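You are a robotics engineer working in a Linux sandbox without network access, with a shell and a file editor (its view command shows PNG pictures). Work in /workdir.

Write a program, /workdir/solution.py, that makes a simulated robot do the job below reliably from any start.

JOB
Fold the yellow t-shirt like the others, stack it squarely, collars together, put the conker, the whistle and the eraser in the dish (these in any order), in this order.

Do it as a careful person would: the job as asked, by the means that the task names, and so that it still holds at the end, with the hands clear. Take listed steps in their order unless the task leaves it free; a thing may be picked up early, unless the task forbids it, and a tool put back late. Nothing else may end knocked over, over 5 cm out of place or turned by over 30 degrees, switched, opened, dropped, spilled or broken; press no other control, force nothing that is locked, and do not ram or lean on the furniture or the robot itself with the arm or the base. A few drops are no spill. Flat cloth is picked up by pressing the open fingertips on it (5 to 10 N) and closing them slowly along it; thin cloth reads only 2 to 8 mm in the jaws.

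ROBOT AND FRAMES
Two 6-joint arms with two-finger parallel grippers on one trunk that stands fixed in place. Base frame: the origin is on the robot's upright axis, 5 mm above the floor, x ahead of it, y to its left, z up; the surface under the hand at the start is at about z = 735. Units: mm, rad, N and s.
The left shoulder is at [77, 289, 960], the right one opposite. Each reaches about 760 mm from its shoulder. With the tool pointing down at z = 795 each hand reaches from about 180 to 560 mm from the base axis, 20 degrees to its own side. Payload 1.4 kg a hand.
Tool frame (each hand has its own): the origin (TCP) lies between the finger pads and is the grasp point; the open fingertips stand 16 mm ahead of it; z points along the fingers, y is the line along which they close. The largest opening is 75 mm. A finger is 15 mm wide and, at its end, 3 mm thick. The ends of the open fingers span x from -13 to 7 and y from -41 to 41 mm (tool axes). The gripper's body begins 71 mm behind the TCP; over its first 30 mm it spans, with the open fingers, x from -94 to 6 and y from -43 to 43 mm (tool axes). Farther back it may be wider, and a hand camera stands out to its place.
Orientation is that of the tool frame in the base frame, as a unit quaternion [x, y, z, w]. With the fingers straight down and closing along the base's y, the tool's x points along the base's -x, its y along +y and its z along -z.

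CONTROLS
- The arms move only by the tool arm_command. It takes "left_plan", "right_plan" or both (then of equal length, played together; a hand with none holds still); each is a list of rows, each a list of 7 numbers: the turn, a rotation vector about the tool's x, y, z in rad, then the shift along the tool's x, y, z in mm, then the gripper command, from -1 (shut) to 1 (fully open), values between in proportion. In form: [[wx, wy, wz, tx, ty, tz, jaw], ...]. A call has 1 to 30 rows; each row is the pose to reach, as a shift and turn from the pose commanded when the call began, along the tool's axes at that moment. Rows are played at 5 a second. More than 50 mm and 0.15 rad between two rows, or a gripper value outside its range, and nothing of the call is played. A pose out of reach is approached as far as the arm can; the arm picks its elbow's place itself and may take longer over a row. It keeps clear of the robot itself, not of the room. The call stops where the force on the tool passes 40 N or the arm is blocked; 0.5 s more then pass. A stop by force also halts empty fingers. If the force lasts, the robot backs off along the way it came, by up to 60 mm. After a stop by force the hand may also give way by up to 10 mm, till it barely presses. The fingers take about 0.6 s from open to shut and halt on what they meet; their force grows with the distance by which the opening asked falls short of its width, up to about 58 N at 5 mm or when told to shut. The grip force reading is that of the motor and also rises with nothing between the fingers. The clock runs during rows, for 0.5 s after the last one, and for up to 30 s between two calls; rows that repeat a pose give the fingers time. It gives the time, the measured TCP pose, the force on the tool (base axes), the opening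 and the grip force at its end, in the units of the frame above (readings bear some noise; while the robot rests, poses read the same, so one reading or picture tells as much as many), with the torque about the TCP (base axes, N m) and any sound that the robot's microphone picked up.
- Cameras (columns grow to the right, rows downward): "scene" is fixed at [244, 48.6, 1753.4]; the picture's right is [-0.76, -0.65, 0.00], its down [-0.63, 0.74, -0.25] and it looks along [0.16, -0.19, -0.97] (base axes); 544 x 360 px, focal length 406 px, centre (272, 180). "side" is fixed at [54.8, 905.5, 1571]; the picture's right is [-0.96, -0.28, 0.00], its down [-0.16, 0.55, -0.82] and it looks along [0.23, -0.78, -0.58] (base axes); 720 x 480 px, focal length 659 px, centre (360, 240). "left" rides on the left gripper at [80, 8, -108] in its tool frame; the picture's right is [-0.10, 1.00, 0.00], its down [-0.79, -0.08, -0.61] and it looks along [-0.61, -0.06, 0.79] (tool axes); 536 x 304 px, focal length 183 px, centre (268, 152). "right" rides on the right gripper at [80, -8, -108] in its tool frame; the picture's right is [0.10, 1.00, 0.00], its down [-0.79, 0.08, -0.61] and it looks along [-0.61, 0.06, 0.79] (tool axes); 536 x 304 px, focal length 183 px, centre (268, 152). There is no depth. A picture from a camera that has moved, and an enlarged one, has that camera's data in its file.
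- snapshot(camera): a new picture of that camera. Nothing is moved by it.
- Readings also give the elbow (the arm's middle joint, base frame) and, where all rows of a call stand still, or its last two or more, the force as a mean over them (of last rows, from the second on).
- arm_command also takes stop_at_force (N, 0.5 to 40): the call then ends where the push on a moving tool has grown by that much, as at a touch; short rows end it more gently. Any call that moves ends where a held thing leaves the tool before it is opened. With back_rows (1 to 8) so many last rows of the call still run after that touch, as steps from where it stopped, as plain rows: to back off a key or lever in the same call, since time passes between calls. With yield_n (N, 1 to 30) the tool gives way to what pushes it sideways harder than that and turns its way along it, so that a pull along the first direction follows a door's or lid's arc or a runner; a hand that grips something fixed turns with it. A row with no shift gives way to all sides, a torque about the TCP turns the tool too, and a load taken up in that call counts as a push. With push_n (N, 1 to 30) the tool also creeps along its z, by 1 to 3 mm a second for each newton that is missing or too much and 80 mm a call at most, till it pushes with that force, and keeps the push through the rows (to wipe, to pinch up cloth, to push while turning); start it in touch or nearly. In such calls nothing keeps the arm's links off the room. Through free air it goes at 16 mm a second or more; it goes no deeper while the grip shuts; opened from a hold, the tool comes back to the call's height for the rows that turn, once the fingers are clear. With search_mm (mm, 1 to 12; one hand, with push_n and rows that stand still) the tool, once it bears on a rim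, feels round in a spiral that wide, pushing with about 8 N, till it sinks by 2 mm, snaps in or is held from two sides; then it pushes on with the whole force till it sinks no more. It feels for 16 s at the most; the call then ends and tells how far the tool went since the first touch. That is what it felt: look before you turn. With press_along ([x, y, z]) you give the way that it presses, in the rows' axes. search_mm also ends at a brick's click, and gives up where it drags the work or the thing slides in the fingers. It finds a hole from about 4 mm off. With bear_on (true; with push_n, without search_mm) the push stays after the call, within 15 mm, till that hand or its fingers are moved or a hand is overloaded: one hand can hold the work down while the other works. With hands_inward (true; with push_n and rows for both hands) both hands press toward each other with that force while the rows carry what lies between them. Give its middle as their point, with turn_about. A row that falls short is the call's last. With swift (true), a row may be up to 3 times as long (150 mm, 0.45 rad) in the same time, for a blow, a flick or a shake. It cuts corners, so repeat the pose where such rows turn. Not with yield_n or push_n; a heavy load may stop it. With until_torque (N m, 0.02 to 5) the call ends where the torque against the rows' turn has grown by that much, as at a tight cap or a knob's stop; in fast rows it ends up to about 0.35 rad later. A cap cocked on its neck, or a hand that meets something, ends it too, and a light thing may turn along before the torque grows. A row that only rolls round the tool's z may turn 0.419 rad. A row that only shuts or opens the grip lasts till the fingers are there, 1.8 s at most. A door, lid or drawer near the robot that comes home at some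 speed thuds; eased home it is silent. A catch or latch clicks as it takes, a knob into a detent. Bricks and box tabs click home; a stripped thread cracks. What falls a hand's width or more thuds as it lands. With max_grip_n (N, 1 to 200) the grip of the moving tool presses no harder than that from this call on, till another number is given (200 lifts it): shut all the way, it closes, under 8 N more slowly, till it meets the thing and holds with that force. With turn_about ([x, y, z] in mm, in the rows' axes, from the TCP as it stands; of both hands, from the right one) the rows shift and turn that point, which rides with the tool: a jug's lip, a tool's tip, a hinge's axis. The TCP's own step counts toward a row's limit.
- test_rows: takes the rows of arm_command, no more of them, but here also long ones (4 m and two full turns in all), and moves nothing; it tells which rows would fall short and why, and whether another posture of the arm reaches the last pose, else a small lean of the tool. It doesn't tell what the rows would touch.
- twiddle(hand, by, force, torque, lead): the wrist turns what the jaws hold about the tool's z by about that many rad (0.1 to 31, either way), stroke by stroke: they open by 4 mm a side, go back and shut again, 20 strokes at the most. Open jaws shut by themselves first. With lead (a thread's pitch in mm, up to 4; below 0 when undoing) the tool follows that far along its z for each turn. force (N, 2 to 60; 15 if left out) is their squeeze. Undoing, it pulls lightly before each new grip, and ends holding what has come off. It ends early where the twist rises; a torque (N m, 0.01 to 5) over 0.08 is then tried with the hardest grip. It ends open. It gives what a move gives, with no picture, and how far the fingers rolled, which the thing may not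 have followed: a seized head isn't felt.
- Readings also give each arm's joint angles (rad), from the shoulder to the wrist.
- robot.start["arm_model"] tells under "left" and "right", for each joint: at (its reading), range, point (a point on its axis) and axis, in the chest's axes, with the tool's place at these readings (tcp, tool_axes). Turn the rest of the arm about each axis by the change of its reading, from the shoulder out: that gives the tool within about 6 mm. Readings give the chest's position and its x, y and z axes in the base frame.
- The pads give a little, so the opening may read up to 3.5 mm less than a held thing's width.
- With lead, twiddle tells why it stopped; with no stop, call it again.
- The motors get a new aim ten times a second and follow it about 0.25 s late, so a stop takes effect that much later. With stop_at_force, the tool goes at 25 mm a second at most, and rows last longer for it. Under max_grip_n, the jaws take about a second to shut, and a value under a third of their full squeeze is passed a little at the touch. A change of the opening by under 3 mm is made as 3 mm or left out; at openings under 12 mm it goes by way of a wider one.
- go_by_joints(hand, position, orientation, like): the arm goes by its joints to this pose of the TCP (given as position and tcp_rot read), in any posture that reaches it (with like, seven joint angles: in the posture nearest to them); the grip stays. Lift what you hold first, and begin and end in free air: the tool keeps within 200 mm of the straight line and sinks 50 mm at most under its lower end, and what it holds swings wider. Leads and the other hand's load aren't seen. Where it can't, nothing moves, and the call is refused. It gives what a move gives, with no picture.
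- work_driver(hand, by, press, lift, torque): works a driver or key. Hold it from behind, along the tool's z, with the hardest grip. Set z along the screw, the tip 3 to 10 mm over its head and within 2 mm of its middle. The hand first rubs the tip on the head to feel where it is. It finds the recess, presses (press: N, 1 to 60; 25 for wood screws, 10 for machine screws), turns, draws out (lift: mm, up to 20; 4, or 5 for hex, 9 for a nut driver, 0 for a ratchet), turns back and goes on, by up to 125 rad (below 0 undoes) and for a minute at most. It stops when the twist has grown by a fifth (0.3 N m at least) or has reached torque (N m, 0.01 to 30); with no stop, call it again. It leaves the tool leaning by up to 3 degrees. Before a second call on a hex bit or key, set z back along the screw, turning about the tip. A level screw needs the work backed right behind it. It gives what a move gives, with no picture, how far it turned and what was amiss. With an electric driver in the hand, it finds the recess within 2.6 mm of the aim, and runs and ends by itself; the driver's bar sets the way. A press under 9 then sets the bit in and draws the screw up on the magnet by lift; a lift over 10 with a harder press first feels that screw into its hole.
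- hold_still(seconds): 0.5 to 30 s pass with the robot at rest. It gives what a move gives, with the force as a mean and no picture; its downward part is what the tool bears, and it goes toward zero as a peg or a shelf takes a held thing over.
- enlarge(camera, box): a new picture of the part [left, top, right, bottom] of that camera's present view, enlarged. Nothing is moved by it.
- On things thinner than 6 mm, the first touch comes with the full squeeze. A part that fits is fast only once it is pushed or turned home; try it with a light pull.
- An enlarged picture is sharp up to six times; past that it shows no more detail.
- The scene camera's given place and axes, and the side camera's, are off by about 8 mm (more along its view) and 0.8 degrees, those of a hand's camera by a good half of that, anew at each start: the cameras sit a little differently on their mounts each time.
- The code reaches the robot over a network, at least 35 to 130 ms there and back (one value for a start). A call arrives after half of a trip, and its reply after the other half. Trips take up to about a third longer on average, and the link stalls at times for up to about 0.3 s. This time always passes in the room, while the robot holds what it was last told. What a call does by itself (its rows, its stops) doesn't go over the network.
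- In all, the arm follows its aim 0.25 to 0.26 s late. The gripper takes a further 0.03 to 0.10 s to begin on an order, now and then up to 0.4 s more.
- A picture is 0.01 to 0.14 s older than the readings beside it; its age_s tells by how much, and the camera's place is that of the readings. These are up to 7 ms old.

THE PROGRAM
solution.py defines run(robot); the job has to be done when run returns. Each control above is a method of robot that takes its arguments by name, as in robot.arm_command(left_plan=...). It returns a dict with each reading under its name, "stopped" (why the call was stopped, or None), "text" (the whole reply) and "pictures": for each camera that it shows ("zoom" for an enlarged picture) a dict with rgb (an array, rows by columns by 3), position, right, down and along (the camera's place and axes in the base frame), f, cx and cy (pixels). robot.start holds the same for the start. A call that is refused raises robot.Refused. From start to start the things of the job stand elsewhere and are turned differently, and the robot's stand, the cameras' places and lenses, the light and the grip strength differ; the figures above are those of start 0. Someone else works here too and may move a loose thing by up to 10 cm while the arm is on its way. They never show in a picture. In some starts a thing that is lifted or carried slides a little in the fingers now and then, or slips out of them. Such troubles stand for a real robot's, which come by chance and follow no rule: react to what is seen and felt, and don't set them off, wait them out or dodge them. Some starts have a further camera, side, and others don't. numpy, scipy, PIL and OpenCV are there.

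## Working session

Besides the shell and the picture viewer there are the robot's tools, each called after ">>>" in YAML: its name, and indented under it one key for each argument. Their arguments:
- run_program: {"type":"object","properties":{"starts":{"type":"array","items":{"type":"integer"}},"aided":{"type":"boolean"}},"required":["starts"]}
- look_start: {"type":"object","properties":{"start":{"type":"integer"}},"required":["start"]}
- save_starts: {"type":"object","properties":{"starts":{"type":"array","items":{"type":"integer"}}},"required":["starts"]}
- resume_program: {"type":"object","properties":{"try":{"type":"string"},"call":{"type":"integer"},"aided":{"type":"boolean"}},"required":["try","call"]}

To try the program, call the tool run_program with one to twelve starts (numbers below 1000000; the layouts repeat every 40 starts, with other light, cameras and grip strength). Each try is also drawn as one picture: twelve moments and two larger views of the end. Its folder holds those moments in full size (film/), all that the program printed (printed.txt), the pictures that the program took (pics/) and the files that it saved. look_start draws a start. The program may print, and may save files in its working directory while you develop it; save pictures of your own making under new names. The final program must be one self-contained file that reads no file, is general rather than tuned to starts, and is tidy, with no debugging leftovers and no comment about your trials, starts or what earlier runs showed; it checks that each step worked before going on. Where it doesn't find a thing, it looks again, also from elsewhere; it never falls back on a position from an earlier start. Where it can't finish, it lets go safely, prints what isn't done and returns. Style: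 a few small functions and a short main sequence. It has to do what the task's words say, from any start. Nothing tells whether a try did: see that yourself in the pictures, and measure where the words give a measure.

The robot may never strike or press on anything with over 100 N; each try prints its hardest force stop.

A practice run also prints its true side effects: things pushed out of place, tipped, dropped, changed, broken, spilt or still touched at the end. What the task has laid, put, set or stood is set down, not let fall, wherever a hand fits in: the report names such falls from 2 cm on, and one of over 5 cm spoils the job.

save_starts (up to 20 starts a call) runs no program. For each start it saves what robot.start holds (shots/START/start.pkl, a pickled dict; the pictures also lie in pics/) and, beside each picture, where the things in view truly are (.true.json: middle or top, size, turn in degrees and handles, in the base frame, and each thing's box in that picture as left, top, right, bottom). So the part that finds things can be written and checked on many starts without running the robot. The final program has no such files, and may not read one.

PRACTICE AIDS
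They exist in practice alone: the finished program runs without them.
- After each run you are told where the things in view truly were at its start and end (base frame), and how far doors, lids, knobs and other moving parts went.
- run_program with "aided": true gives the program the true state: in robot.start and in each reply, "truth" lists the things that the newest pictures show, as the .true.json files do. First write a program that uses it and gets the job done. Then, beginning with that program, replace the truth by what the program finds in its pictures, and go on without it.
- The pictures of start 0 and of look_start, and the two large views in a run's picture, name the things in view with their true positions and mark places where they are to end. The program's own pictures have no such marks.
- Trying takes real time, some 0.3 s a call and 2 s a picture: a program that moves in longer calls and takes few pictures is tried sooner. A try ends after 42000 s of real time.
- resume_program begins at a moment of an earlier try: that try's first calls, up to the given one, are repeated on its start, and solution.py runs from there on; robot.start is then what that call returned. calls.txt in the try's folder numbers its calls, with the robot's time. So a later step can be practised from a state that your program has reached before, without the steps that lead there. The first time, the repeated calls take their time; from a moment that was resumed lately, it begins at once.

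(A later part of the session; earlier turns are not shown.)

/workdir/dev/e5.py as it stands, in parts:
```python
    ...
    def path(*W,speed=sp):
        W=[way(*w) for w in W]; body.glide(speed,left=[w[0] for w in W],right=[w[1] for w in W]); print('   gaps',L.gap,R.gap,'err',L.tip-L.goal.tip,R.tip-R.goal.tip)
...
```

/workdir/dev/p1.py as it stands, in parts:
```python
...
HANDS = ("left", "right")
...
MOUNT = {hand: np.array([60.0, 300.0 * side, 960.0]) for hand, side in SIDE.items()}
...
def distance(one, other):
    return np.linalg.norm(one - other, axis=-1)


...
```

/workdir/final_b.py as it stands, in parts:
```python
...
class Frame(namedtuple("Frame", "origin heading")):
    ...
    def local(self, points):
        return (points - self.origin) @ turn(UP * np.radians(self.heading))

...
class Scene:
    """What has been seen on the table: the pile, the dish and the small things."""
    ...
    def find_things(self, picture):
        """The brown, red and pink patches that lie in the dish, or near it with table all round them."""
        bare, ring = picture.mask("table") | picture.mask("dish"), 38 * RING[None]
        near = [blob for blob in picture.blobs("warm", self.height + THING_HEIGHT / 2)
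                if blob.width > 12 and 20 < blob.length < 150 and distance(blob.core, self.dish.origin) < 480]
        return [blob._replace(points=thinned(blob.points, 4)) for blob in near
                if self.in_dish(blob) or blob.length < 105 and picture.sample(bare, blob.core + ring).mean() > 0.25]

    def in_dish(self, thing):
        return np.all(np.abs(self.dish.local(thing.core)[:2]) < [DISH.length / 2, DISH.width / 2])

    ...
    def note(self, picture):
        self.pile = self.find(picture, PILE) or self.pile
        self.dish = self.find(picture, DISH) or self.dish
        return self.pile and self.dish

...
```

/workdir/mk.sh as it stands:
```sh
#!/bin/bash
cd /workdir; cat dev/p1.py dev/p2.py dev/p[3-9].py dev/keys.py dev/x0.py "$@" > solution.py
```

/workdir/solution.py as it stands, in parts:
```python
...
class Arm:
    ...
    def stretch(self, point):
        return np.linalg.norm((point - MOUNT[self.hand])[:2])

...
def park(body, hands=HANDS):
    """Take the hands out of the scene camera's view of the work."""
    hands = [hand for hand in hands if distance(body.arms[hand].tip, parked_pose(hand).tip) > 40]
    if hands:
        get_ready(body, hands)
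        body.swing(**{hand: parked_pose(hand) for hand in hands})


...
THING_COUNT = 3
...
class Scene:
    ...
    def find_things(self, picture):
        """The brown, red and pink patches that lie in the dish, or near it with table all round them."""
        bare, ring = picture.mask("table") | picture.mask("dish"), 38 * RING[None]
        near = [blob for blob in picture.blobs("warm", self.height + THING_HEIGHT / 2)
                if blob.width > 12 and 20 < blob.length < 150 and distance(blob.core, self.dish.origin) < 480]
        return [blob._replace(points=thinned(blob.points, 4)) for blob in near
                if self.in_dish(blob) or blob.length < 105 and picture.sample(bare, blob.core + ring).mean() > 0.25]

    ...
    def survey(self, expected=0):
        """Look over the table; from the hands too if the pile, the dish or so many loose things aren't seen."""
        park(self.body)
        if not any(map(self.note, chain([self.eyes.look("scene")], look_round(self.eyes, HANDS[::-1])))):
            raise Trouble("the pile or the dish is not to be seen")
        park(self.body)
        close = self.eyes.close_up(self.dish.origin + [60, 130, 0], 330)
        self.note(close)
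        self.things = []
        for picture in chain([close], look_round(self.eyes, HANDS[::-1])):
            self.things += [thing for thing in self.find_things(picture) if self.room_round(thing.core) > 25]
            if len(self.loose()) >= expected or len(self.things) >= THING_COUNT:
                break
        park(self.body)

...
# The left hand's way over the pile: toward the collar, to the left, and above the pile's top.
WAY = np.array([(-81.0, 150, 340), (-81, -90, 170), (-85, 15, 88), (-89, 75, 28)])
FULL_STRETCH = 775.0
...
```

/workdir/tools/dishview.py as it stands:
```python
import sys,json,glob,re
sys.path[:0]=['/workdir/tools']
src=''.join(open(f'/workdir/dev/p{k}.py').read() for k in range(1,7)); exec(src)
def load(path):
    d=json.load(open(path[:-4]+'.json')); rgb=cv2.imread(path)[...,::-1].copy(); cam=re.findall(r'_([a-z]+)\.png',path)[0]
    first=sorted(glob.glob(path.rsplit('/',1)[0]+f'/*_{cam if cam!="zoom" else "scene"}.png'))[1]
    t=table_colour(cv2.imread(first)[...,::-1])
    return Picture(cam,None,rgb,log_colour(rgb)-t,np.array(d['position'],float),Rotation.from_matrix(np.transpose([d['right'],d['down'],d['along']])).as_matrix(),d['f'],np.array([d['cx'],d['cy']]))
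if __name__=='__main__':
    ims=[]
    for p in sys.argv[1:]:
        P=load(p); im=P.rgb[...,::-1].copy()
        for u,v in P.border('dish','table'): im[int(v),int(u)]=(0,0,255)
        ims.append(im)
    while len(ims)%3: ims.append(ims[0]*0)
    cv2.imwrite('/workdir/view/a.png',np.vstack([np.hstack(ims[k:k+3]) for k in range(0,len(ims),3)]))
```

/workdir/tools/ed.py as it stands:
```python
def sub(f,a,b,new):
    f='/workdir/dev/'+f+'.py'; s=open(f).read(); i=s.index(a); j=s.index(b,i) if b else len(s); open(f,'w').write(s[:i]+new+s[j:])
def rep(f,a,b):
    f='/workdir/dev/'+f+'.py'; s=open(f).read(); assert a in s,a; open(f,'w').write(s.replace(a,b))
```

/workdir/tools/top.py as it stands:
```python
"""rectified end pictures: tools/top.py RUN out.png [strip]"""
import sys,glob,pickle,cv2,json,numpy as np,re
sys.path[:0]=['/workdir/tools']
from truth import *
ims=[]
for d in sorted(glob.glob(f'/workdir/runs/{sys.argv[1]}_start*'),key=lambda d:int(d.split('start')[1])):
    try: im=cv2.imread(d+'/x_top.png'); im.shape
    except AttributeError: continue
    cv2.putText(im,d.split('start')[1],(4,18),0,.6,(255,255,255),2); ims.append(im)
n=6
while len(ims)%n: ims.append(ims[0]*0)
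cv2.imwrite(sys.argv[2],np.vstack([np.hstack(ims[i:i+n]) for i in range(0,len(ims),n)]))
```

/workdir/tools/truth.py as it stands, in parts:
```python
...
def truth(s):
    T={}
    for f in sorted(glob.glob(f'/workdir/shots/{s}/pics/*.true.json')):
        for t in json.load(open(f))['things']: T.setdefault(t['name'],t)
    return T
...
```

```bash
cd /workdir && ls dev tools runs | head -120; cat tools/fin.py; cat tools/prot.py
```

```text
dev:
e1.py
e10.py
e11.py
e12.py
e13.py
e14.py
e15.py
e2.py
e3.py
e4.py
e5.py
e6.py
e7.py
e8.py
e9.py
keys.py
lib0.py
old_p6_before_merge.txt
p1.py
p2.py
p3.py
p4.py
p5.py
p6.py
r1.py
r2.py
r3.py
x0.py

runs:
002_start2
003_start0
004_start0
004_start4
004_start9
006_start129
006_start169
006_start209
006_start249
006_start289
006_start329
006_start369
006_start409
006_start449
006_start49
006_start89
006_start9
007_start0
007_start10
007_start11
007_start13
007_start18
007_start3
007_start7
007_start9
008_start129
008_start169
008_start209
008_start249
008_start289
008_start329
008_start369
008_start409
008_start449
008_start49
008_start89
008_start9
009_start0
009_start1
009_start10
009_start11
009_start12
009_start14
009_start18
009_start2
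009_start4
009_start7
010_start0
010_start1
010_start12
010_start14
010_start19
010_start3
010_start4
010_start5
010_start6
010_start7
010_start8
010_start9
011_start0
011_start1
011_start12
011_start14
011_start19
011_start2
011_start3
011_start4
011_start5
011_start6
011_start7
011_start8
012_start0
012_start1
012_start12
012_start14
012_start2
012_start3
012_start4
012_start5
012_start6
012_start7
012_start8
012_start9
013_start0
013_start1
013_start12
013_start14
013_start2
013_start3
"""top views + edge measures of unaided runs, from the program's own scene close-ups"""
import sys,glob; RUN=sys.argv[1]; sys.argv=['x']; sys.path.insert(0,'/workdir/tools')
from dishview import *
tiles=[]
for r in sorted(glob.glob(f'runs/{RUN}_start*'),key=lambda d:int(d.split('start')[1])):
    Z=[load(f) for f in sorted(glob.glob(r+'/pics/*_zoom.png'))]; h=741
    b=next(Z[0].blobs('green',h+58)); F=Frame(b.frame.at(0,0,-58),b.frame.heading); G=F.local(b.points)[:,:2]
    P=min(Z,key=lambda P:distance(P.project(F.at(0,0,100))/P.rgb.shape[1::-1],0.5)-P.focal/1e4)
    Y=F.local(next(P.blobs('yellow',h+84),b).points)[:,:2]
    im=np.uint8(P.sample(P.rgb,Chart(Frame(F.at(0,0,84),F.heading),160,150,1.0).points)).transpose(1,0,2)[::-1,::-1,::-1].copy()
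    cv2.rectangle(im,(150-95,160-115),(150+95,160+115),(255,0,255),1); cv2.putText(im,r.split('start')[1],(3,20),0,.7,(255,255,255),2); tiles.append(im)
    print(r.split('start')[1],'edges off',(Y.min(0)-G.min(0)).round(),(Y.max(0)-G.max(0)).round(),'size',np.ptp(Y,axis=0).round(),'green',np.ptp(G,axis=0).round())
while len(tiles)%6: tiles.append(tiles[0]*0)
cv2.imwrite('view/a.png',np.vstack([np.hstack(tiles[k:k+6]) for k in range(0,len(tiles),6)]))
"""per side: how far the outline sticks out beyond its median line (hem end, collar end, left, right)"""
import sys,glob; PATS=sys.argv[1:]; sys.argv=['x']; sys.path.insert(0,'/workdir/tools')
from dishview import *
def prot(L):
    (c,(a,b),ang)=cv2.minAreaRect(np.float32(L)); best=None
    for ang in np.arange(-10,10.1,1):
        R=turn(UP*np.radians(ang))[:2,:2]; Q=L@R; out=[]; med=[]
        for ax,s in ((0,-1),(0,1),(1,1),(1,-1)):
            o=Q[:,1-ax]; bins=np.int32((o-o.min())/4); pr=np.array([(s*Q[bins==k,ax]).max() for k in range(2,bins.max()-2)])
            out.append(pr.max()-np.median(pr)); med.append(np.median(pr))
        inside=np.mean((Q[:,0]>-med[0])&(Q[:,0]<med[1])&(Q[:,1]<med[2])&(Q[:,1]>-med[3]))
        if best is None or inside>best[0]: best=(inside,ang,np.round(out).astype(int))
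    return best[1:]
rows=[];greens=[]
for r in [d for p in PATS for d in sorted(glob.glob(f'runs/{p}_start*'))]:
    try:
        Z=[load(f) for f in sorted(glob.glob(r+'/pics/*_zoom.png'))]; h=741
        Z=[z for z in Z if np.allclose(z.position,Z[0].position)]
        b=next(Z[0].blobs('green',h+58)); F=Frame(b.frame.at(0,0,-58),b.frame.heading); G=F.local(b.points)[:,:2]
        C=[P for P in Z if distance(P.project(F.at(0,0,85))/P.rgb.shape[1::-1],0.5)<0.12] or [min(Z,key=lambda P:distance(P.project(F.at(0,0,100))/P.rgb.shape[1::-1],0.5)-P.focal/1e4)]
        Y=F.local(next(C[-1].blobs('yellow',h+80)).points)[:,:2]
        if np.ptp(Y,axis=0).max()>270: continue
        a,p=prot(Y); rows.append(p); greens.append(prot(G)[1])
        if (p>[11,22,13,13]).any(): print(r[5:],a,p)
    except Exception as e: pass
print(len(rows),'yellow pct 10/50/90',np.percentile(rows,[10,50,90],axis=0).round().tolist(),'green',np.median(greens,axis=0))
```

```bash
cd /workdir && python3 tools/top.py 046 view/a.png && cat dev/x0.py && cat dev/e9.py && cat dev/keys.py && cat tools/fake.py && cat tools/dry.sh
```

```text
import sys,pickle,traceback
np.set_printoptions(precision=1,suppress=True,linewidth=200)
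class X: pass
def tilt_of(axes): return np.degrees(np.arccos(-axes[2, 2]))
def truth_all(robot):
    T={}
    for c in('scene','side'):
        if c in X.cams:
            for t in robot.snapshot(camera=c).get('truth',[]): T[t['name']]=t
    return T
def true_shirt(T):
    t=T['yellow t-shirt']; c=np.array(t['own_corners']); o=(c[0]+c[1])/2; o[2]=T['conker']['foot_top_z'][0]
    return Frame(o,heading_of(np.array(t['neck'])-o))
def zoom(cam,P,rad,tag=None):
    if cam not in X.cams: return
    c=X.cams[cam]; d=np.asarray(P)-c['position']; z=d@c['along']; u,v=c['cx']+c['f']*(d@c['right'])/z,c['cy']+c['f']*(d@c['down'])/z
    r=rad*c['f']/z; H,W=c['rgb'].shape[:2]; r=min(r,H/2-1,W/3-1); u=np.clip(u,1.5*r,W-1.5*r); v=np.clip(v,r,H-r)
    try: rep=X.robot.enlarge(camera=cam,box=[int(u-1.5*r),int(v-r),int(u+1.5*r),int(v+r)])
    except X.robot.Refused as e: print('zoom refused',e); return
    if tag: cv2.imwrite(f'x_{tag}_{cam}.png',rep['pictures']['zoom']['rgb'][...,::-1])
    return rep
def snap(cam,tag):
    if cam=='side' and cam not in X.cams: return
    rep=X.robot.snapshot(camera=cam); cv2.imwrite(f'x_{tag}_{cam}.png',rep['pictures'][cam]['rgb'][...,::-1]); return rep
def report(tag,rep,F):
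    for t in (rep or {}).get('truth',[]):
        if t['name']=='yellow t-shirt':
            print('SHIRT',tag,'corners',F.local(np.array(t['own_corners'])).round().astype(int).tolist(),'neck',F.local(np.array(t['neck'])).round(),'top',round(t['top_z']-F.origin[2]),'open',t.get('lies_open'),'size',t.get('size')); pickle.dump(rep['truth'],open(tag+'.pkl','wb')); return t
def wrap(name,before=None,after=None):
    f=globals()[name]
    def g(*a,**k):
        if before: before(*a,**k)
        r=f(*a,**k)
        if after: after(r,*a,**k)
        return r
    globals()[name]=g
def top_view(scene,tag='top'):
    pic=X.eyes.close_up(scene.pile.at(0,0,70),230); ch=Chart(Frame(scene.pile.at(0,0,78),scene.pile.heading),160,150,1.0)
    im=np.uint8(pic.sample(pic.rgb,ch.points)).transpose(1,0,2)[::-1,::-1,::-1].copy()
    cv2.rectangle(im,(150-95,160-115),(150+95,160+115),(255,0,255),1); cv2.imwrite(f'x_{tag}.png',im)
    L=scene.pile.local(next(pic.blobs('yellow',scene.height+81)).points); print('FINAL',L.min(0)[:2].round(),L.max(0)[:2].round(),np.ptp(L,axis=0)[:2].round())
def instrument():
    global spot_shirt,register,adjust,relocate,lies_square
    X.n=X.c=0
    def cal0(body,eyes): X.body,X.eyes=body,eyes
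    def cal(shirt,body,eyes):
        if X.fake: return
        X.T=truth_all(X.robot); pickle.dump(list(X.T.values()),open('first.pkl','wb'))
        try: X.true=true_shirt(X.T)
        except KeyError: X.true=shirt
        print('CAL',shirt.origin-X.true.origin,round(shirt.heading-X.true.heading,1),np.degrees(body.left.offsets),np.degrees(body.right.offsets))
    wrap('calibrate',cal0,cal)
    wrap('plan_doubled',None,lambda h,scene,fl,pl:print('PLAN',h.at(425,77)[:2].round(),h.heading,'rS',round(X.body.right.stretch(h.at(425,77))),'block',sum(covered(h,t.core) for t in scene.things),'places',np.sum(~covered(h,pl+[0,15,0]))))
    wrap('way_over',None,lambda w,*a:(w[:2,1]!=WAY[:2,1]).any() and print('WAY',w[:2,1]))
    if X.fake:
        X.T=truth_all(X.robot); spot_shirt=lambda p:true_shirt(X.T); register=lambda *a:(); adjust=lambda e,s,v:s; lies_square=lambda s:True
        real=relocate; relocate=lambda p,l,f:real(p,l,f) if l is DISH_LINES else f
        return
    fits=[]; wrap('fit_outline',None,lambda r,*a:fits.append(r[0]))
    def rel(r,p,l,f):
        name,at=('dish',(0,0)) if l is DISH_LINES else ('shirt',(230,0)) if l is SHIRT_LINES else ('half',(335,85))
        print('SEEN',name,p[0].camera[0],round(max(fits)*12/sum(map(len,l.values())),1),r and f.local(r.at(*at))[:2].round(),r and round(r.heading-f.heading)); fits.clear()
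    wrap('relocate',None,rel)
    def closed(r,body,cloth,grips,poses,force):
        for h,p in poses.items(): print('PINCH',h,body.arms[h].gap,round(heading_of(-p.axes[:,0])-cloth.heading),round(tilt_of(p.axes))); X.n+=1; X.pics and snap(h,'p%d'%X.n)
    wrap('close_on',None,closed)
    def carried(r,body,*a):
        X.c+=1; tag=['2hang',None,'6hang','6b','7over',None][X.c-1]
        if not tag: print('HOLD',body.left.gap,body.right.gap)
        elif X.pics: zoom('side' if 'side' in X.cams else 'scene',(body.left.tip+body.right.tip)/2*[1,1,0]+[0,0,900],260,tag)
    wrap('carry_cloth',None,carried)
    wrap('fold_across',None,lambda h,*a:report('half',zoom('scene',h.at(335,0),290,'3half'),h))
    def stacked(r,scene): zoom('side',scene.pile.at(0,0,60),160,'9end'); report('end',zoom('scene',scene.pile.at(0,0,60),170,'9end'),scene.pile); top_view(scene)
    wrap('pat_flat',None,stacked)
    def appr(r,scene,thing,hands): X.grasp=r; print('THING',r[1].hand[0],thing.core[:2].round(),round(thing.length),round(thing.width),(r[0].core-thing.core)[:2].round(),'h',round(heading_of(-r[2].axes[:,0])),r[3])
    wrap('approach',None,appr)
    real_take=take
    def logged_take(*a):
        X.grasp=None
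        try: return real_take(*a)
        finally:
            if X.grasp: _,arm,pose,_=X.grasp; print('GOT',arm.gap,((arm.tip-pose.tip)@pose.axes).round()); X.n+=1; (X.pics or arm.gap<THIN) and snap(arm.hand,'g%d'%X.n)
    globals()['take']=logged_take
    wrap('fill_dish',None,lambda r,scene,**k:zoom('scene',scene.dish.origin,90,'dish'))
main=run
def run(robot):
    X.fake=type(robot).__name__=='Fake'
    if not X.fake: sys.stdout=open('out.txt','w',buffering=1)
    X.robot=robot; X.cams=robot.start['pictures']; X.id=start_id(robot); X.pics=True; keep=dict(globals())
    try: instrument(); experiment(robot)
    except Exception: traceback.print_exc(file=sys.stdout)
    sys.stdout=sys.__stdout__; globals().update(keep)

def experiment(robot): main(robot)
KEYS={333.4: 47, 249.5: 44, 244.0: 0, 288.2: 1, 217.4: 2, 300.8: 3, 880.2: 4, 328.1: 5, 138.5: 6, 161.8: 7, 324.4: 8, 100.5: 9, 109.5: 10, 656.5: 11, 410.4: 12, 225.0: 13, 35.1: 14, 336.0: 15, 305.8: 16, 794.6: 17, 877.0: 18, 222.1: 19, 204.7: 41, 277.3: 42, 298.3: 46, 203.3: 49, 343.9: 52, 248.8: 54, 478.9: 59, 175.4: 82, 359.7: 89, 268.0: 99, 691.1: 129, 525.3: 169, 274.9: 209, -1.9: 249, 141.9: 289, 95.4: 329, 202.4: 369, 242.5: 409, 122.9: 449, 74.4: 489, 165.5: 138, 534.3: 174, 118.9: 134, 110.8: 176, 292.8: 165, 235.7: 175, 276.2: 131, 207.9: 162, 53.1: 160, 239.3: 132, 218.0: 137, 500.2: 128, 98.8: 163, 232.1: 177, 340.2: 126, 164.9: 130, 239.9: 171, 84.0: 172, 172.6: 164, 378.7: 125, 21.7: 173, 190.0: 178, 521.2: 168, 459.9: 139, 120.5: 136, 553.8: 122, 273.6: 120, 44.0: 121, 66.6: 167, 588.9: 166, 315.2: 133, 668.6: 170, 349.4: 123, 739.0: 124, 60.7: 127, 229.9: 135, 614.1: 179, 131.1: 161, 216.1: 58}
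def start_id(robot):
    p=robot.start['pictures'].get('scene') or robot.snapshot(camera='scene')['pictures']['scene']
    return KEYS.get(float(p['position'][0]))
"""dry run: kinematic stand-in for the robot, to catch slips in the code and poses out of reach"""
import sys,os,traceback,importlib.util; sys.path[:0]=['/workdir/tools','/workdir/dev']
from truth import *
import lib0,caps
from lib0 import Rot,rv,ik,okpose
def say(*a): print(*a,file=sys.__stdout__)
class Fake:
    fake=True
    class Refused(Exception): pass
    def __init__(s,n):
        s.start=start(n); T=truth(n); T.setdefault('folded green t-shirt',dict(name='folded green t-shirt',**{2:dict(centre=[645,-207,0],yaw=-92),5:dict(centre=[615,-200,0],yaw=-90),8:dict(centre=[570,-100,0],yaw=-80)}.get(n,{}))); s.strip=None; s.shift=np.zeros(3); s.held={}; s.z=T['conker']['foot_top_z'][0]; s.T=list(T.values()); s.start['truth']=s.T; s.r=dict(s.start); s.t=0; s.n=0
        D=np.array(eval(os.environ.get('SHIFT','0,0'))+(0,),float)
        if D.any():
            hem=np.mean(T['yellow t-shirt']['own_corners'][:2],axis=0); D[:2]=np.clip(hem[:2]+D[:2],[180,170],[410,440])-hem[:2]
            for t in s.T:
                for k in('centre','own_corners','neck'):
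                    if k in t: t[k]=(np.array(t[k])+D).tolist()
        s.p={h:(np.array(s.r[h+'_position']),Rot.from_quat(s.r[h+'_tcp_rot']).as_matrix()) for h in lib0.HANDS}
    def arm_command(s,left_plan=None,right_plan=None,**kw):
        s.r=r=dict(s.r); n=len(left_plan or right_plan); Q={h:[np.array(r[h+'_joint angles'])]*n for h in lib0.HANDS}; s.n=' '.join(f.name for f in traceback.extract_stack()[-7:-3] if f.name not in('run','experiment','<module>','glide'))
        for h,pl in(('left',left_plan),('right',right_plan)):
            if not pl: continue
            assert len(pl)<=30 and len(pl)==n
            p0,R0=s.p[h]; prev=np.zeros(7); bad=None
            for k,row in enumerate(map(np.array,pl)):
                if not kw.get('swift'): assert np.linalg.norm((row-prev)[3:6])<=50 and (Rot.from_rotvec(row[:3])*Rot.from_rotvec(prev[:3]).inv()).magnitude()<=0.15,(row,prev)
                prev=row; p,R=p0+R0@row[3:6],R0@rv(row[:3]); Q[h][k]=ik(h,p,R)[0]
                if not okpose(h,p,R,515): bad=(p,*ik(h,p,R))
            if bad: say('!!REACH',s.n,h,*bad)
            s.p[h]=(p,R); r[h+'_position']=list(p); r[h+'_tcp_rot']=list(Rot.from_matrix(R).as_quat()); r[h+'_finger_gap']=max(4,(row[6]+1)*37.5); r[h+'_joint angles']=list(ik(h,p,R)[0])
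            tip=p+R@[4,0,16]
            if h in s.held:
                s.held[h]['centre']=[*tip[:2],s.z+10]
                if row[6]>-.99: del s.held[h]
            elif row[6]<-.99:
                for t in s.T:
                    if t['name'] in('conker','whistle','eraser') and np.linalg.norm(tip-t['centre'])<25: s.held[h]=t
            r[h+'_finger_gap']=max(21 if h in s.held else 5,(row[6]+1)*37.5)
            g=min(caps.beam(h,q) for q in Q[h])
            if g[0]<0: say('!!BEAM',s.n,h,round(g[0]),g[1],p)
            g=min(caps.table(h,q,s.z) for q in Q[h])
            if g[0]<-15: say('!!TABLE',s.n,h,round(g[0]),g[1],p)
        g=min((*caps.gap(a,b),k) for k,(a,b) in enumerate(zip(Q['left'],Q['right'])))
        if g[0]<15: say('!!ARMS',s.n,round(g[0]),*g[1:],'of',n,s.p['left'][0],s.p['right'][0])
        s.t+=n*.2+.6; r['clock']=s.t; r['stopped']=None
        r.pop('arm_model',None)
        return r
    def cam(s,camera):
        if camera not in s.start['pictures']: raise s.Refused('no camera')
        c=dict(s.start['pictures'][camera])
        if camera in s.p:
            p0,R0=np.array(s.start[camera+'_position']),Rot.from_quat(s.start[camera+'_tcp_rot']).as_matrix(); p,R=s.p[camera]; Q=R@R0.T
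            c['position']=p+Q@(c['position']-p0)
            for k in('right','down','along'): c[k]=Q@c[k]
        return c
    def render(s,c,H,W):
        m=s.m; T={t['name']:t for t in s.T}; u,v=np.meshgrid(np.arange(W)+.5,np.arange(H)+.5)
        rays=((u-c['cx'])/c['f'])[...,None]*c['right']+((v-c['cy'])/c['f'])[...,None]*c['down']+c['along']; im=np.full((H,W,3),150,np.uint8)
        def draw(F,poly,h,col):
            P=c['position']+rays*((s.z+h-c['position'][2])/np.minimum(rays[...,2:],-1e-4)); L=F.local(P)[...,:2]; o=poly.min(0)-2
            ras=m.cv2.fillPoly(np.zeros(tuple((np.ptp(poly,axis=0)+5).astype(int)[::-1]),np.uint8),[np.int32(np.round(poly-o))],1)
            im[m.cv2.remap(ras,np.float32(np.clip(L-o,-9,9999)),None,m.cv2.INTER_NEAREST)>0]=col
        fr=lambda n,d=0:m.Frame(np.array([*T[n]['centre'][:2],s.z]),T[n]['yaw']+d); sh=m.true_shirt(T); pile=fr('folded green t-shirt',90)
        draw(m.Frame(sh.origin,sh.heading/2),m.mirrored([(-40,900),(700,900)]),0,(115,128,135))
        draw(m.Frame(pile.origin,sh.heading/2),np.array([(170,-150),(170,290),(400,290),(400,-150)]),0,(200,200,198))
        if s.strip: draw(s.strip,m.mirrored([(0,92),(450,92)]),8,(182,165,105))
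        else: draw(sh._replace(origin=sh.origin+s.shift),m.SHIRT,2.5,(182,165,105))
        draw(fr('dish'),m.rectangle(125,105),24,(75,122,124))
        for n,l,w in(('conker',30,30),('whistle',45,20),('eraser',45,22)): draw(fr(n),m.rectangle(l,w),11,(200,140,143))
        draw(pile,m.rectangle(222,180),53,(110,141,115))
        return dict(c,rgb=im)
    def snapshot(s,camera): c=s.cam(camera); return {'truth':s.T,'pictures':{camera:s.render(c,*c['rgb'].shape[:2])}}
    def enlarge(s,camera,box):
        c=s.cam(camera); k=1.5; c.update(f=c['f']*k,cx=(c['cx']-box[0])*k,cy=(c['cy']-box[1])*k)
        return {'truth':s.T,'pictures':{'zoom':s.render(c,int((box[3]-box[1])*k),int((box[2]-box[0])*k))}}
    def go_by_joints(s,**k): say('!!REGAIN'); return s.r
    def test_rows(s,**k): return {}
    def hold_still(s,seconds): return s.r
if __name__=='__main__':
    sp=importlib.util.spec_from_file_location('sol','/workdir/solution.py'); m=importlib.util.module_from_spec(sp); sp.loader.exec_module(m)
    os.chdir('/tmp')
    for n in sys.argv[1:]:
        f=Fake(int(n)); f.m=m; say('START',n); m.run(f); sys.stdout=sys.__stdout__; say('  time %.0f'%f.t)
#!/bin/bash
cd /workdir; (python3 tools/fake.py 0 1 2 3 4 5 6 7 8 9 > /tmp/f1.txt 2>&1 & python3 tools/fake.py 10 11 12 13 14 15 16 17 18 19 > /tmp/f2.txt 2>&1; wait); cat /tmp/f1.txt /tmp/f2.txt | python3 -c "
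import sys,re,collections
R=collections.defaultdict(dict)
for l in sys.stdin:
    l=l.strip()
    if l.startswith('START'): s=int(l.split()[1]); continue
    m=re.match(r'!!(ARMS|BEAM|TABLE) ([a-z_ <>]*) (-?\d+) ([a-zA-Z12]+(?: [a-zA-Z][a-zA-Z12]*)?)',l)
    if m: k=m[1]+' '+m[2]+': '+m[4]; R[k][s]=min(R[k].get(s,99),int(m[3]))
    elif re.search(r'!!|Trouble:|Error|Trying|${1:-XXX}',l): R[l[:90]][s]=R[l[:90]].get(s,0)+1
for k,v in R.items(): print(k,v)
"
```

View /workdir/view/a.png

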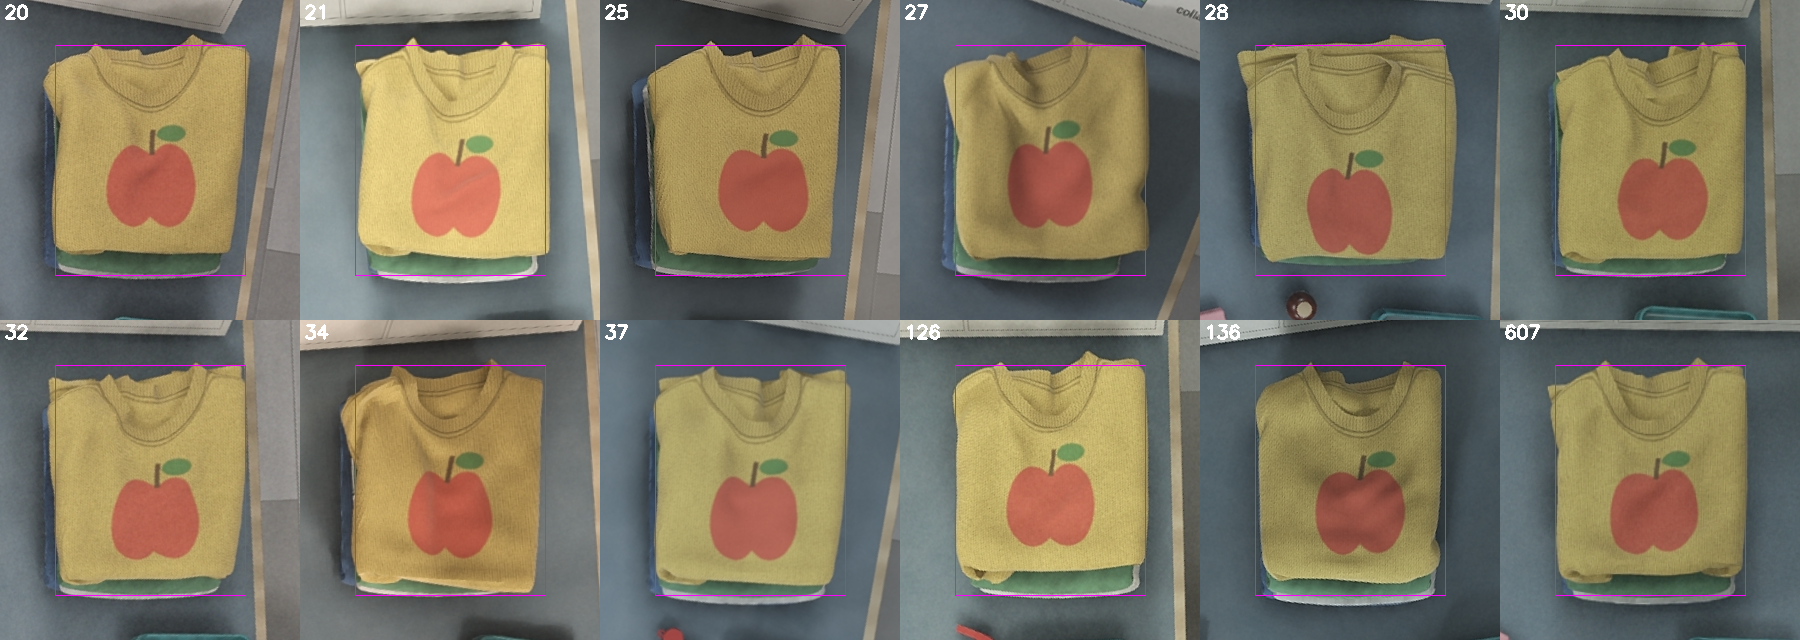

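```bash
cd /workdir && python3 - <<'E'
import glob,pickle,numpy as np
for d in sorted(glob.glob('runs/046_start*'),key=lambda d:int(d.split('start')[1])):
    T={t['name']:t for t in pickle.load(open(d+'/end.pkl','rb'))}; F={t['name']:t for t in pickle.load(open(d+'/first.pkl','rb'))}
    y=T['yellow t-shirt']; g=F.get('folded green t-shirt') or T.get('folded green t-shirt')
    print(d[9:],{k:y[k] for k in y if k in('size','yaw','centre')}, g and {k:g[k] for k in g if k in('size','yaw','centre')})
print(y); print(g)
E
grep -h "WAY" runs/046_start*/out.txt; diff final_b.py <(cat dev/p[1-6].py)
```

```text
start20 {'centre': [601.0, -128.0, 819.0]} None
start21 {'centre': [587.0, -101.0, 807.0]} None
start25 {'centre': [529.0, -174.0, 808.0]} None
start27 {'centre': [538.0, -221.0, 805.0]} None
start28 {'centre': [587.0, -168.0, 807.0]} None
start30 {'centre': [558.0, -179.0, 807.0]} None
start32 {'centre': [580.0, -73.0, 809.0]} None
start34 {'centre': [496.0, -161.0, 808.0]} None
start37 {'centre': [591.0, -21.0, 819.0]} None
start126 {'centre': [598.0, -20.0, 817.0]} None
start136 {'centre': [553.0, -189.0, 806.0]} None
start607 {'centre': [579.0, -211.0, 818.0]} None
{'name': 'yellow t-shirt', 'centre': [579.0, -211.0, 818.0], 'corners': [[483.0, -120.0, 825.0], [488.0, -299.0, 826.0], [692.0, -304.0, 813.0], [676.0, -109.0, 813.0]], 'top_z': 842.0, 'own_corners': [[686.0, -146.0, 808.0], [690.0, -238.0, 808.0], [604.0, -162.0, 807.0], [602.0, -245.0, 816.0]], 'lies_open': 0.27, 'neck': [680.0, -209.0, 817.0]}
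None
955a956,960
> def canted(axes, cloth, angle):
>     """The tool turned so that the finger on the collar's side stands lower."""
>     return turn(level(cloth.heading + 90) * np.radians(angle)) @ axes
> 
> 
958,959c963
<     obstacles, options = scene.obstacles(), []
<     tip, cant = cloth.at(grip.along, grip.left, 2), turn(level(cloth.heading + 90) * np.radians(grip.cant))
---
>     tip, obstacles, options = cloth.at(grip.along, grip.left, 2), scene.obstacles(), []
961c965
<         pose = Pose(tip, cant @ tool_axes(cloth.heading + grip.heading + askew, tilt), grip.jaw)
---
>         pose = Pose(tip, canted(tool_axes(cloth.heading + grip.heading + askew, tilt), cloth, grip.cant), grip.jaw)
983c987,990
<     """Press the open fingertips on the cloth, close them slowly along it, and ease off."""
---
>     """Press the open fingertips on the cloth, close them slowly along it, and ease off.
> 
>     Where one finger stands on the table and one on the cloth, the cant grows as they close, so that both bear.
>     """
986,989c993,996
<         sweep = -grips[hand].sweep * level(cloth.heading)
<         paths[hand] = [*body.arms[hand].landing(pose),
<                        *(Pose(pose.tip + part * sweep, pose.axes, (1 - part) * pose.jaw, force)
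<                          for part in (*np.linspace(0, 1, 7), 1))]
---
>         sweep, paths[hand] = -grips[hand].sweep * level(cloth.heading), body.arms[hand].landing(pose)
>         for part in (*np.linspace(0, 1, 7), 1):
>             axes = canted(pose.axes, cloth, 4 * grips[hand].cant * part**2)
>             paths[hand].append(Pose(pose.tip + part * sweep, axes, (1 - part) * pose.jaw, force))
1037c1044
< EDGE_GRIPS = {"left": Grip(CROSS_FOLD + 14, 92, 0, 32, 0, 55, 0, 3), "right": Grip(422, 77, 90, 30, 6, 70, 29, 3)}
---
> EDGE_GRIPS = {"left": Grip(CROSS_FOLD + 14, 92, 0, 32, 0, 55, 0, 3), "right": Grip(422, 77, 90, 30, 2.5, 70, 29, 3)}
```

```bash
cd /workdir && cat tools/truth.py; cat > tools/corn.py <<'E'
"""true corners of the packet in the true pile's frame"""
import glob,pickle,sys,numpy as np
sys.path.insert(0,'/workdir/tools')
from truth import truth
rows=[]
for d in sorted(glob.glob(f'runs/{sys.argv[1]}_start*'),key=lambda d:int(d.split('start')[1])):
    n=int(d.split('start')[1])
    try: y={t['name']:t for t in pickle.load(open(d+'/end.pkl','rb'))}['yellow t-shirt']
    except FileNotFoundError: continue
    g=truth(n).get('folded green t-shirt') if n<40 else None
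    if not g: print(n,'no pile'); continue
    a=np.radians(g['yaw']+90); R=np.array([[np.cos(a),-np.sin(a)],[np.sin(a),np.cos(a)]])
    L=lambda p:((np.array(p)[...,:2]-g['centre'][:2])@R)
    C=L(y['corners']); C=C[np.argsort(np.arctan2(C[:,1],C[:,0]))]
    print(n,g.get('size'),C.round().astype(int).tolist(),L(y['neck']).round()); rows.append(C)
print(np.mean(rows,0).round().tolist())
E
python3 tools/corn.py 046; python3 -c "
import sys; sys.path.insert(0,'tools')
from truth import truth
for k,v in truth(20).items(): print(v)"
```

```text
import json,glob,sys,numpy as np,pickle
def truth(s):
    T={}
    for f in sorted(glob.glob(f'/workdir/shots/{s}/pics/*.true.json')):
        for t in json.load(open(f))['things']: T.setdefault(t['name'],t)
    return T
def start(s): return pickle.load(open(f'/workdir/shots/{s}/start.pkl','rb'))
if __name__=='__main__':
  for s in map(int,sys.argv[1:]):
    T=truth(s); d=start(s)
    print('==',s,d['left_position'],d['right_position'],d['chest position'],{c:(list(map(float,p['position'])),p['f'],p['rgb'].shape) for c,p in d['pictures'].items() if c in('scene','side')})
    for n,t in T.items():
        print('  ',{k:v for k,v in t.items() if k not in('box','corners','tilt')})
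20 [189.0, 229.0, 21.0] [[-92, -83], [110, -95], [93, 96], [-96, 87]] [105.   5.]
21 [189.0, 229.0, 21.0] [[-95, -96], [114, -94], [97, 95], [-88, 87]] [100.  -9.]
25 [189.0, 229.0, 21.0] [[-101, -78], [104, -91], [81, 98], [-96, 83]] [102.  -6.]
27 [189.0, 229.0, 21.0] [[-88, -102], [116, -90], [87, 99], [-104, 75]] [102.  19.]
28 [189.0, 229.0, 21.0] [[-98, -90], [119, -100], [107, 105], [-100, 83]] [101.   8.]
30 [189.0, 229.0, 21.0] [[-96, -88], [116, -90], [88, 90], [-99, 87]] [86. -6.]
32 [189.0, 229.0, 21.0] [[-95, -82], [111, -95], [102, 95], [-101, 90]] [94. -5.]
34 [189.0, 229.0, 21.0] [[-114, -75], [98, -91], [83, 96], [-98, 92]] [103.   7.]
37 [189.0, 229.0, 21.0] [[-102, -83], [110, -95], [101, 89], [-101, 88]] [93. -6.]
126 no pile
136 no pile
607 no pile
[[-98.0, -86.0], [111.0, -94.0], [93.0, 96.0], [-98.0, 86.0]]
{'name': 'yellow t-shirt', 'centre': [460.0, 311.0, 747.0], 'corners': [[242.0, 126.0, 747.0], [593.0, 68.0, 748.0], [554.0, 571.0, 748.0], [215.0, 458.0, 746.0]], 'top_z': 753.0, 'own_corners': [[215.0, 458.0, 746.0], [242.0, 126.0, 747.0], [593.0, 68.0, 748.0], [554.0, 571.0, 748.0]], 'lies_open': 1.0, 'neck': [662.0, 327.0, 746.0], 'box': [232, 2, 428, 195]}
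{'name': 'conker', 'centre': [413.0, -15.0, 757.0], 'size': [33.0, 33.0, 24.0], 'yaw': -90.0, 'tilt': 0, 'foot_top_z': [745.0, 769.0], 'box': [178, 126, 193, 140]}
{'name': 'finds dish', 'top': [403.0, -217.0, 749.0], 'size': [119.0, 99.0], 'yaw': -81.0}
{'name': 'whistle', 'centre': [358.0, -89.0, 754.0], 'size': [45.0, 21.0, 18.0], 'yaw': 63.0, 'tilt': 0, 'foot_top_z': [745.0, 763.0], 'box': [129, 104, 157, 121]}
{'name': 'eraser', 'centre': [297.0, 24.0, 753.0], 'size': [45.0, 22.0, 16.0], 'yaw': 105.0, 'tilt': 0, 'foot_top_z': [745.0, 761.0], 'box': [171, 69, 198, 89]}
{'name': 'dish', 'centre': [403.0, -217.0, 759.0], 'size': [125.0, 105.0, 28.0], 'yaw': -81.0, 'tilt': 0, 'foot_top_z': [745.0, 773.0], 'box': [50, 110, 135, 162]}
{'name': 'folded green t-shirt', 'centre': [597.0, -129.0, 797.0], 'size': [189.0, 229.0, 21.0], 'yaw': -76.0, 'tilt': 0, 'foot_top_z': [786.0, 807.0], 'box': [109, 166, 180, 216]}
{'name': 'folded white t-shirt', 'centre': [603.0, -130.0, 775.0], 'size': [189.0, 229.0, 21.0], 'yaw': -75.0, 'tilt': 0, 'foot_top_z': [763.0, 788.0], 'box': [112, 161, 182, 181]}
{'name': 'folded blue t-shirt', 'centre': [608.0, -124.0, 755.0], 'size': [189.0, 229.0, 21.0], 'yaw': -78.0, 'tilt': 0, 'foot_top_z': [742.0, 767.0], 'box': [121, 157, 188, 179]}
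```

```bash
cd /workdir && python3 - <<'E'
import sys; sys.path.insert(0,'tools')
from truth import *
R=[]
for n in range(40):
    T=truth(n); g=T.get('folded green t-shirt')
    if not g: continue
    a=np.radians(g['yaw']+90); a=(a+np.pi/2)%np.pi-np.pi/2; Rm=np.array([[np.cos(a),-np.sin(a)],[np.sin(a),np.cos(a)]])
    for k in('conker','whistle','eraser','dish'):
        if k in T:
            c=np.array(T[k]['centre'][:2]); l=(c-g['centre'][:2])@Rm
            R.append((k=='dish',*l,min(np.linalg.norm(c-[60,300]),np.linalg.norm(c-[60,-300])),np.linalg.norm(c-T['dish']['centre'][:2]) if 'dish' in T else 0))
R=np.array(R)
for d in(0,1): print(d,np.percentile(R[R[:,0]==d,1:],[0,5,50,95,100],axis=0).round())
E
cat runs/034_start36/printed.txt | head -20; cat tools/dishview.py | head -30
```

```text
0 [[-299.  -58.  248.  102.]
 [-270.   33.  293.  115.]
 [-205.  148.  386.  211.]
 [ -82.  232.  473.  302.]
 [ -38.  252.  503.  328.]]
1 [[-243. -160.  208.    0.]
 [-236. -125.  223.    0.]
 [-214.  -66.  319.    0.]
 [-197.  -22.  408.    0.]
 [-194.   32.  506.    0.]]
Trying again, as a move stopped in row 17 (left hand): the held thing left the tool; the commanded pose is now the measured one
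Trying again, as a small thing is out of reach
Trying again, as a small thing is out of reach
Trying again, as a small thing is out of reach
Trying again, as a small thing is out of reach
Trying again, as a small thing is out of reach
import sys,json,glob,re
sys.path[:0]=['/workdir/tools']
src=''.join(open(f'/workdir/dev/p{k}.py').read() for k in range(1,7)); exec(src)
def load(path):
    d=json.load(open(path[:-4]+'.json')); rgb=cv2.imread(path)[...,::-1].copy(); cam=re.findall(r'_([a-z]+)\.png',path)[0]
    first=sorted(glob.glob(path.rsplit('/',1)[0]+f'/*_{cam if cam!="zoom" else "scene"}.png'))[1]
    t=table_colour(cv2.imread(first)[...,::-1])
    return Picture(cam,None,rgb,log_colour(rgb)-t,np.array(d['position'],float),Rotation.from_matrix(np.transpose([d['right'],d['down'],d['along']])).as_matrix(),d['f'],np.array([d['cx'],d['cy']]))
if __name__=='__main__':
    ims=[]
    for p in sys.argv[1:]:
        P=load(p); im=P.rgb[...,::-1].copy()
        for u,v in P.border('dish','table'): im[int(v),int(u)]=(0,0,255)
        ims.append(im)
    while len(ims)%3: ims.append(ims[0]*0)
    cv2.imwrite('/workdir/view/a.png',np.vstack([np.hstack(ims[k:k+3]) for k in range(0,len(ims),3)]))
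```

```bash
cd /workdir && cat > tools/phant.py <<'E'
import sys,glob; PATS=sys.argv[1:]; sys.argv=['x']; sys.path.insert(0,'/workdir/tools')
from dishview import *
for r in [d for p in PATS for d in sorted(glob.glob(f'runs/{p}_start*'))]:
    s=Scene.__new__(Scene); s.height=741; s.pile=s.dish=None
    out=[]
    for f in sorted(glob.glob(r+'/pics/*_zoom.png')):
        P=load(f)
        if not s.note(P): continue
        th=s.find_things(P)
        for t in th:
            st=min(np.linalg.norm((t.core-MOUNT[h])[:2]) for h in HANDS)
            if not s.in_dish(t) and (t.width<18 or t.length>75 or st>540 or len(th)>3): out.append((f[-12:-9],len(th),round(t.length),round(t.width),round(st),s.pile.local(t.core)[:2].round().tolist(),round(distance(t.core,s.dish.origin))))
    if out: print(r,out[:8])
E
python3 tools/phant.py 028 030 034
```

```text
runs/034_start31 [('110', 3, 51, 15, 357, [-268.0, 83.0], 145)]
runs/034_start36 [('044', 4, 47, 29, 451, [-210.0, 226.0], 290), ('044', 4, 53, 26, 420, [-249.0, 91.0], 160), ('044', 4, 98, 16, 860, [254.0, -135.0], 471), ('044', 4, 29, 29, 409, [-233.0, 37.0], 105), ('062', 6, 48, 27, 485, [-189.0, 118.0], 183), ('062', 6, 53, 26, 420, [-249.0, 92.0], 160), ('062', 6, 29, 29, 409, [-233.0, 39.0], 105), ('062', 6, 94, 14, 731, [124.0, -145.0], 345)]
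```

```bash
cd /workdir && python3 - <<'E'
import sys; sys.path.insert(0,'tools')
from ed import *
rep('p6',"WAY = np.array([(-81.0, 150, 340), (-81, -90, 170), (-85, 15, 88), (-89, 75, 28)])","WAY = np.array([(-86.0, 154, 340), (-86, -88, 170), (-90, 15, 88), (-94, 73, 28)])")
rep('p4','''        """The brown, red and pink patches that lie in the dish, or near it with table all round them."""''','''        """The brown, red and pink patches in reach that lie in the dish, or near it with table all round them."""''')
rep('p4','''distance(blob.core, self.dish.origin) < 480]''','''distance(blob.core, self.dish.origin) < 480
                and any(arm.stretch(blob.core) < 640 for arm in self.body.arms.values())]''')
rep('p4','''                break
        park(self.body)

    def obstacles''','''                break
        self.things = sorted(self.things, key=lambda thing: (self.in_dish(thing), thing.width))[-THING_COUNT:]
        park(self.body)

    def obstacles''')
E
./mk.sh dev/e9.py; tools/dry.sh "Not done"; cat dev/p[1-6].py > solution.py; cp solution.py final_c.py; awk 'length>120' solution.py; python3 -m pyflakes solution.py; md5sum solution.py
```

```text
93ff6f301207eb2d6d4c7f7805776609  solution.py
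python3.13: No module named pyflakes
```

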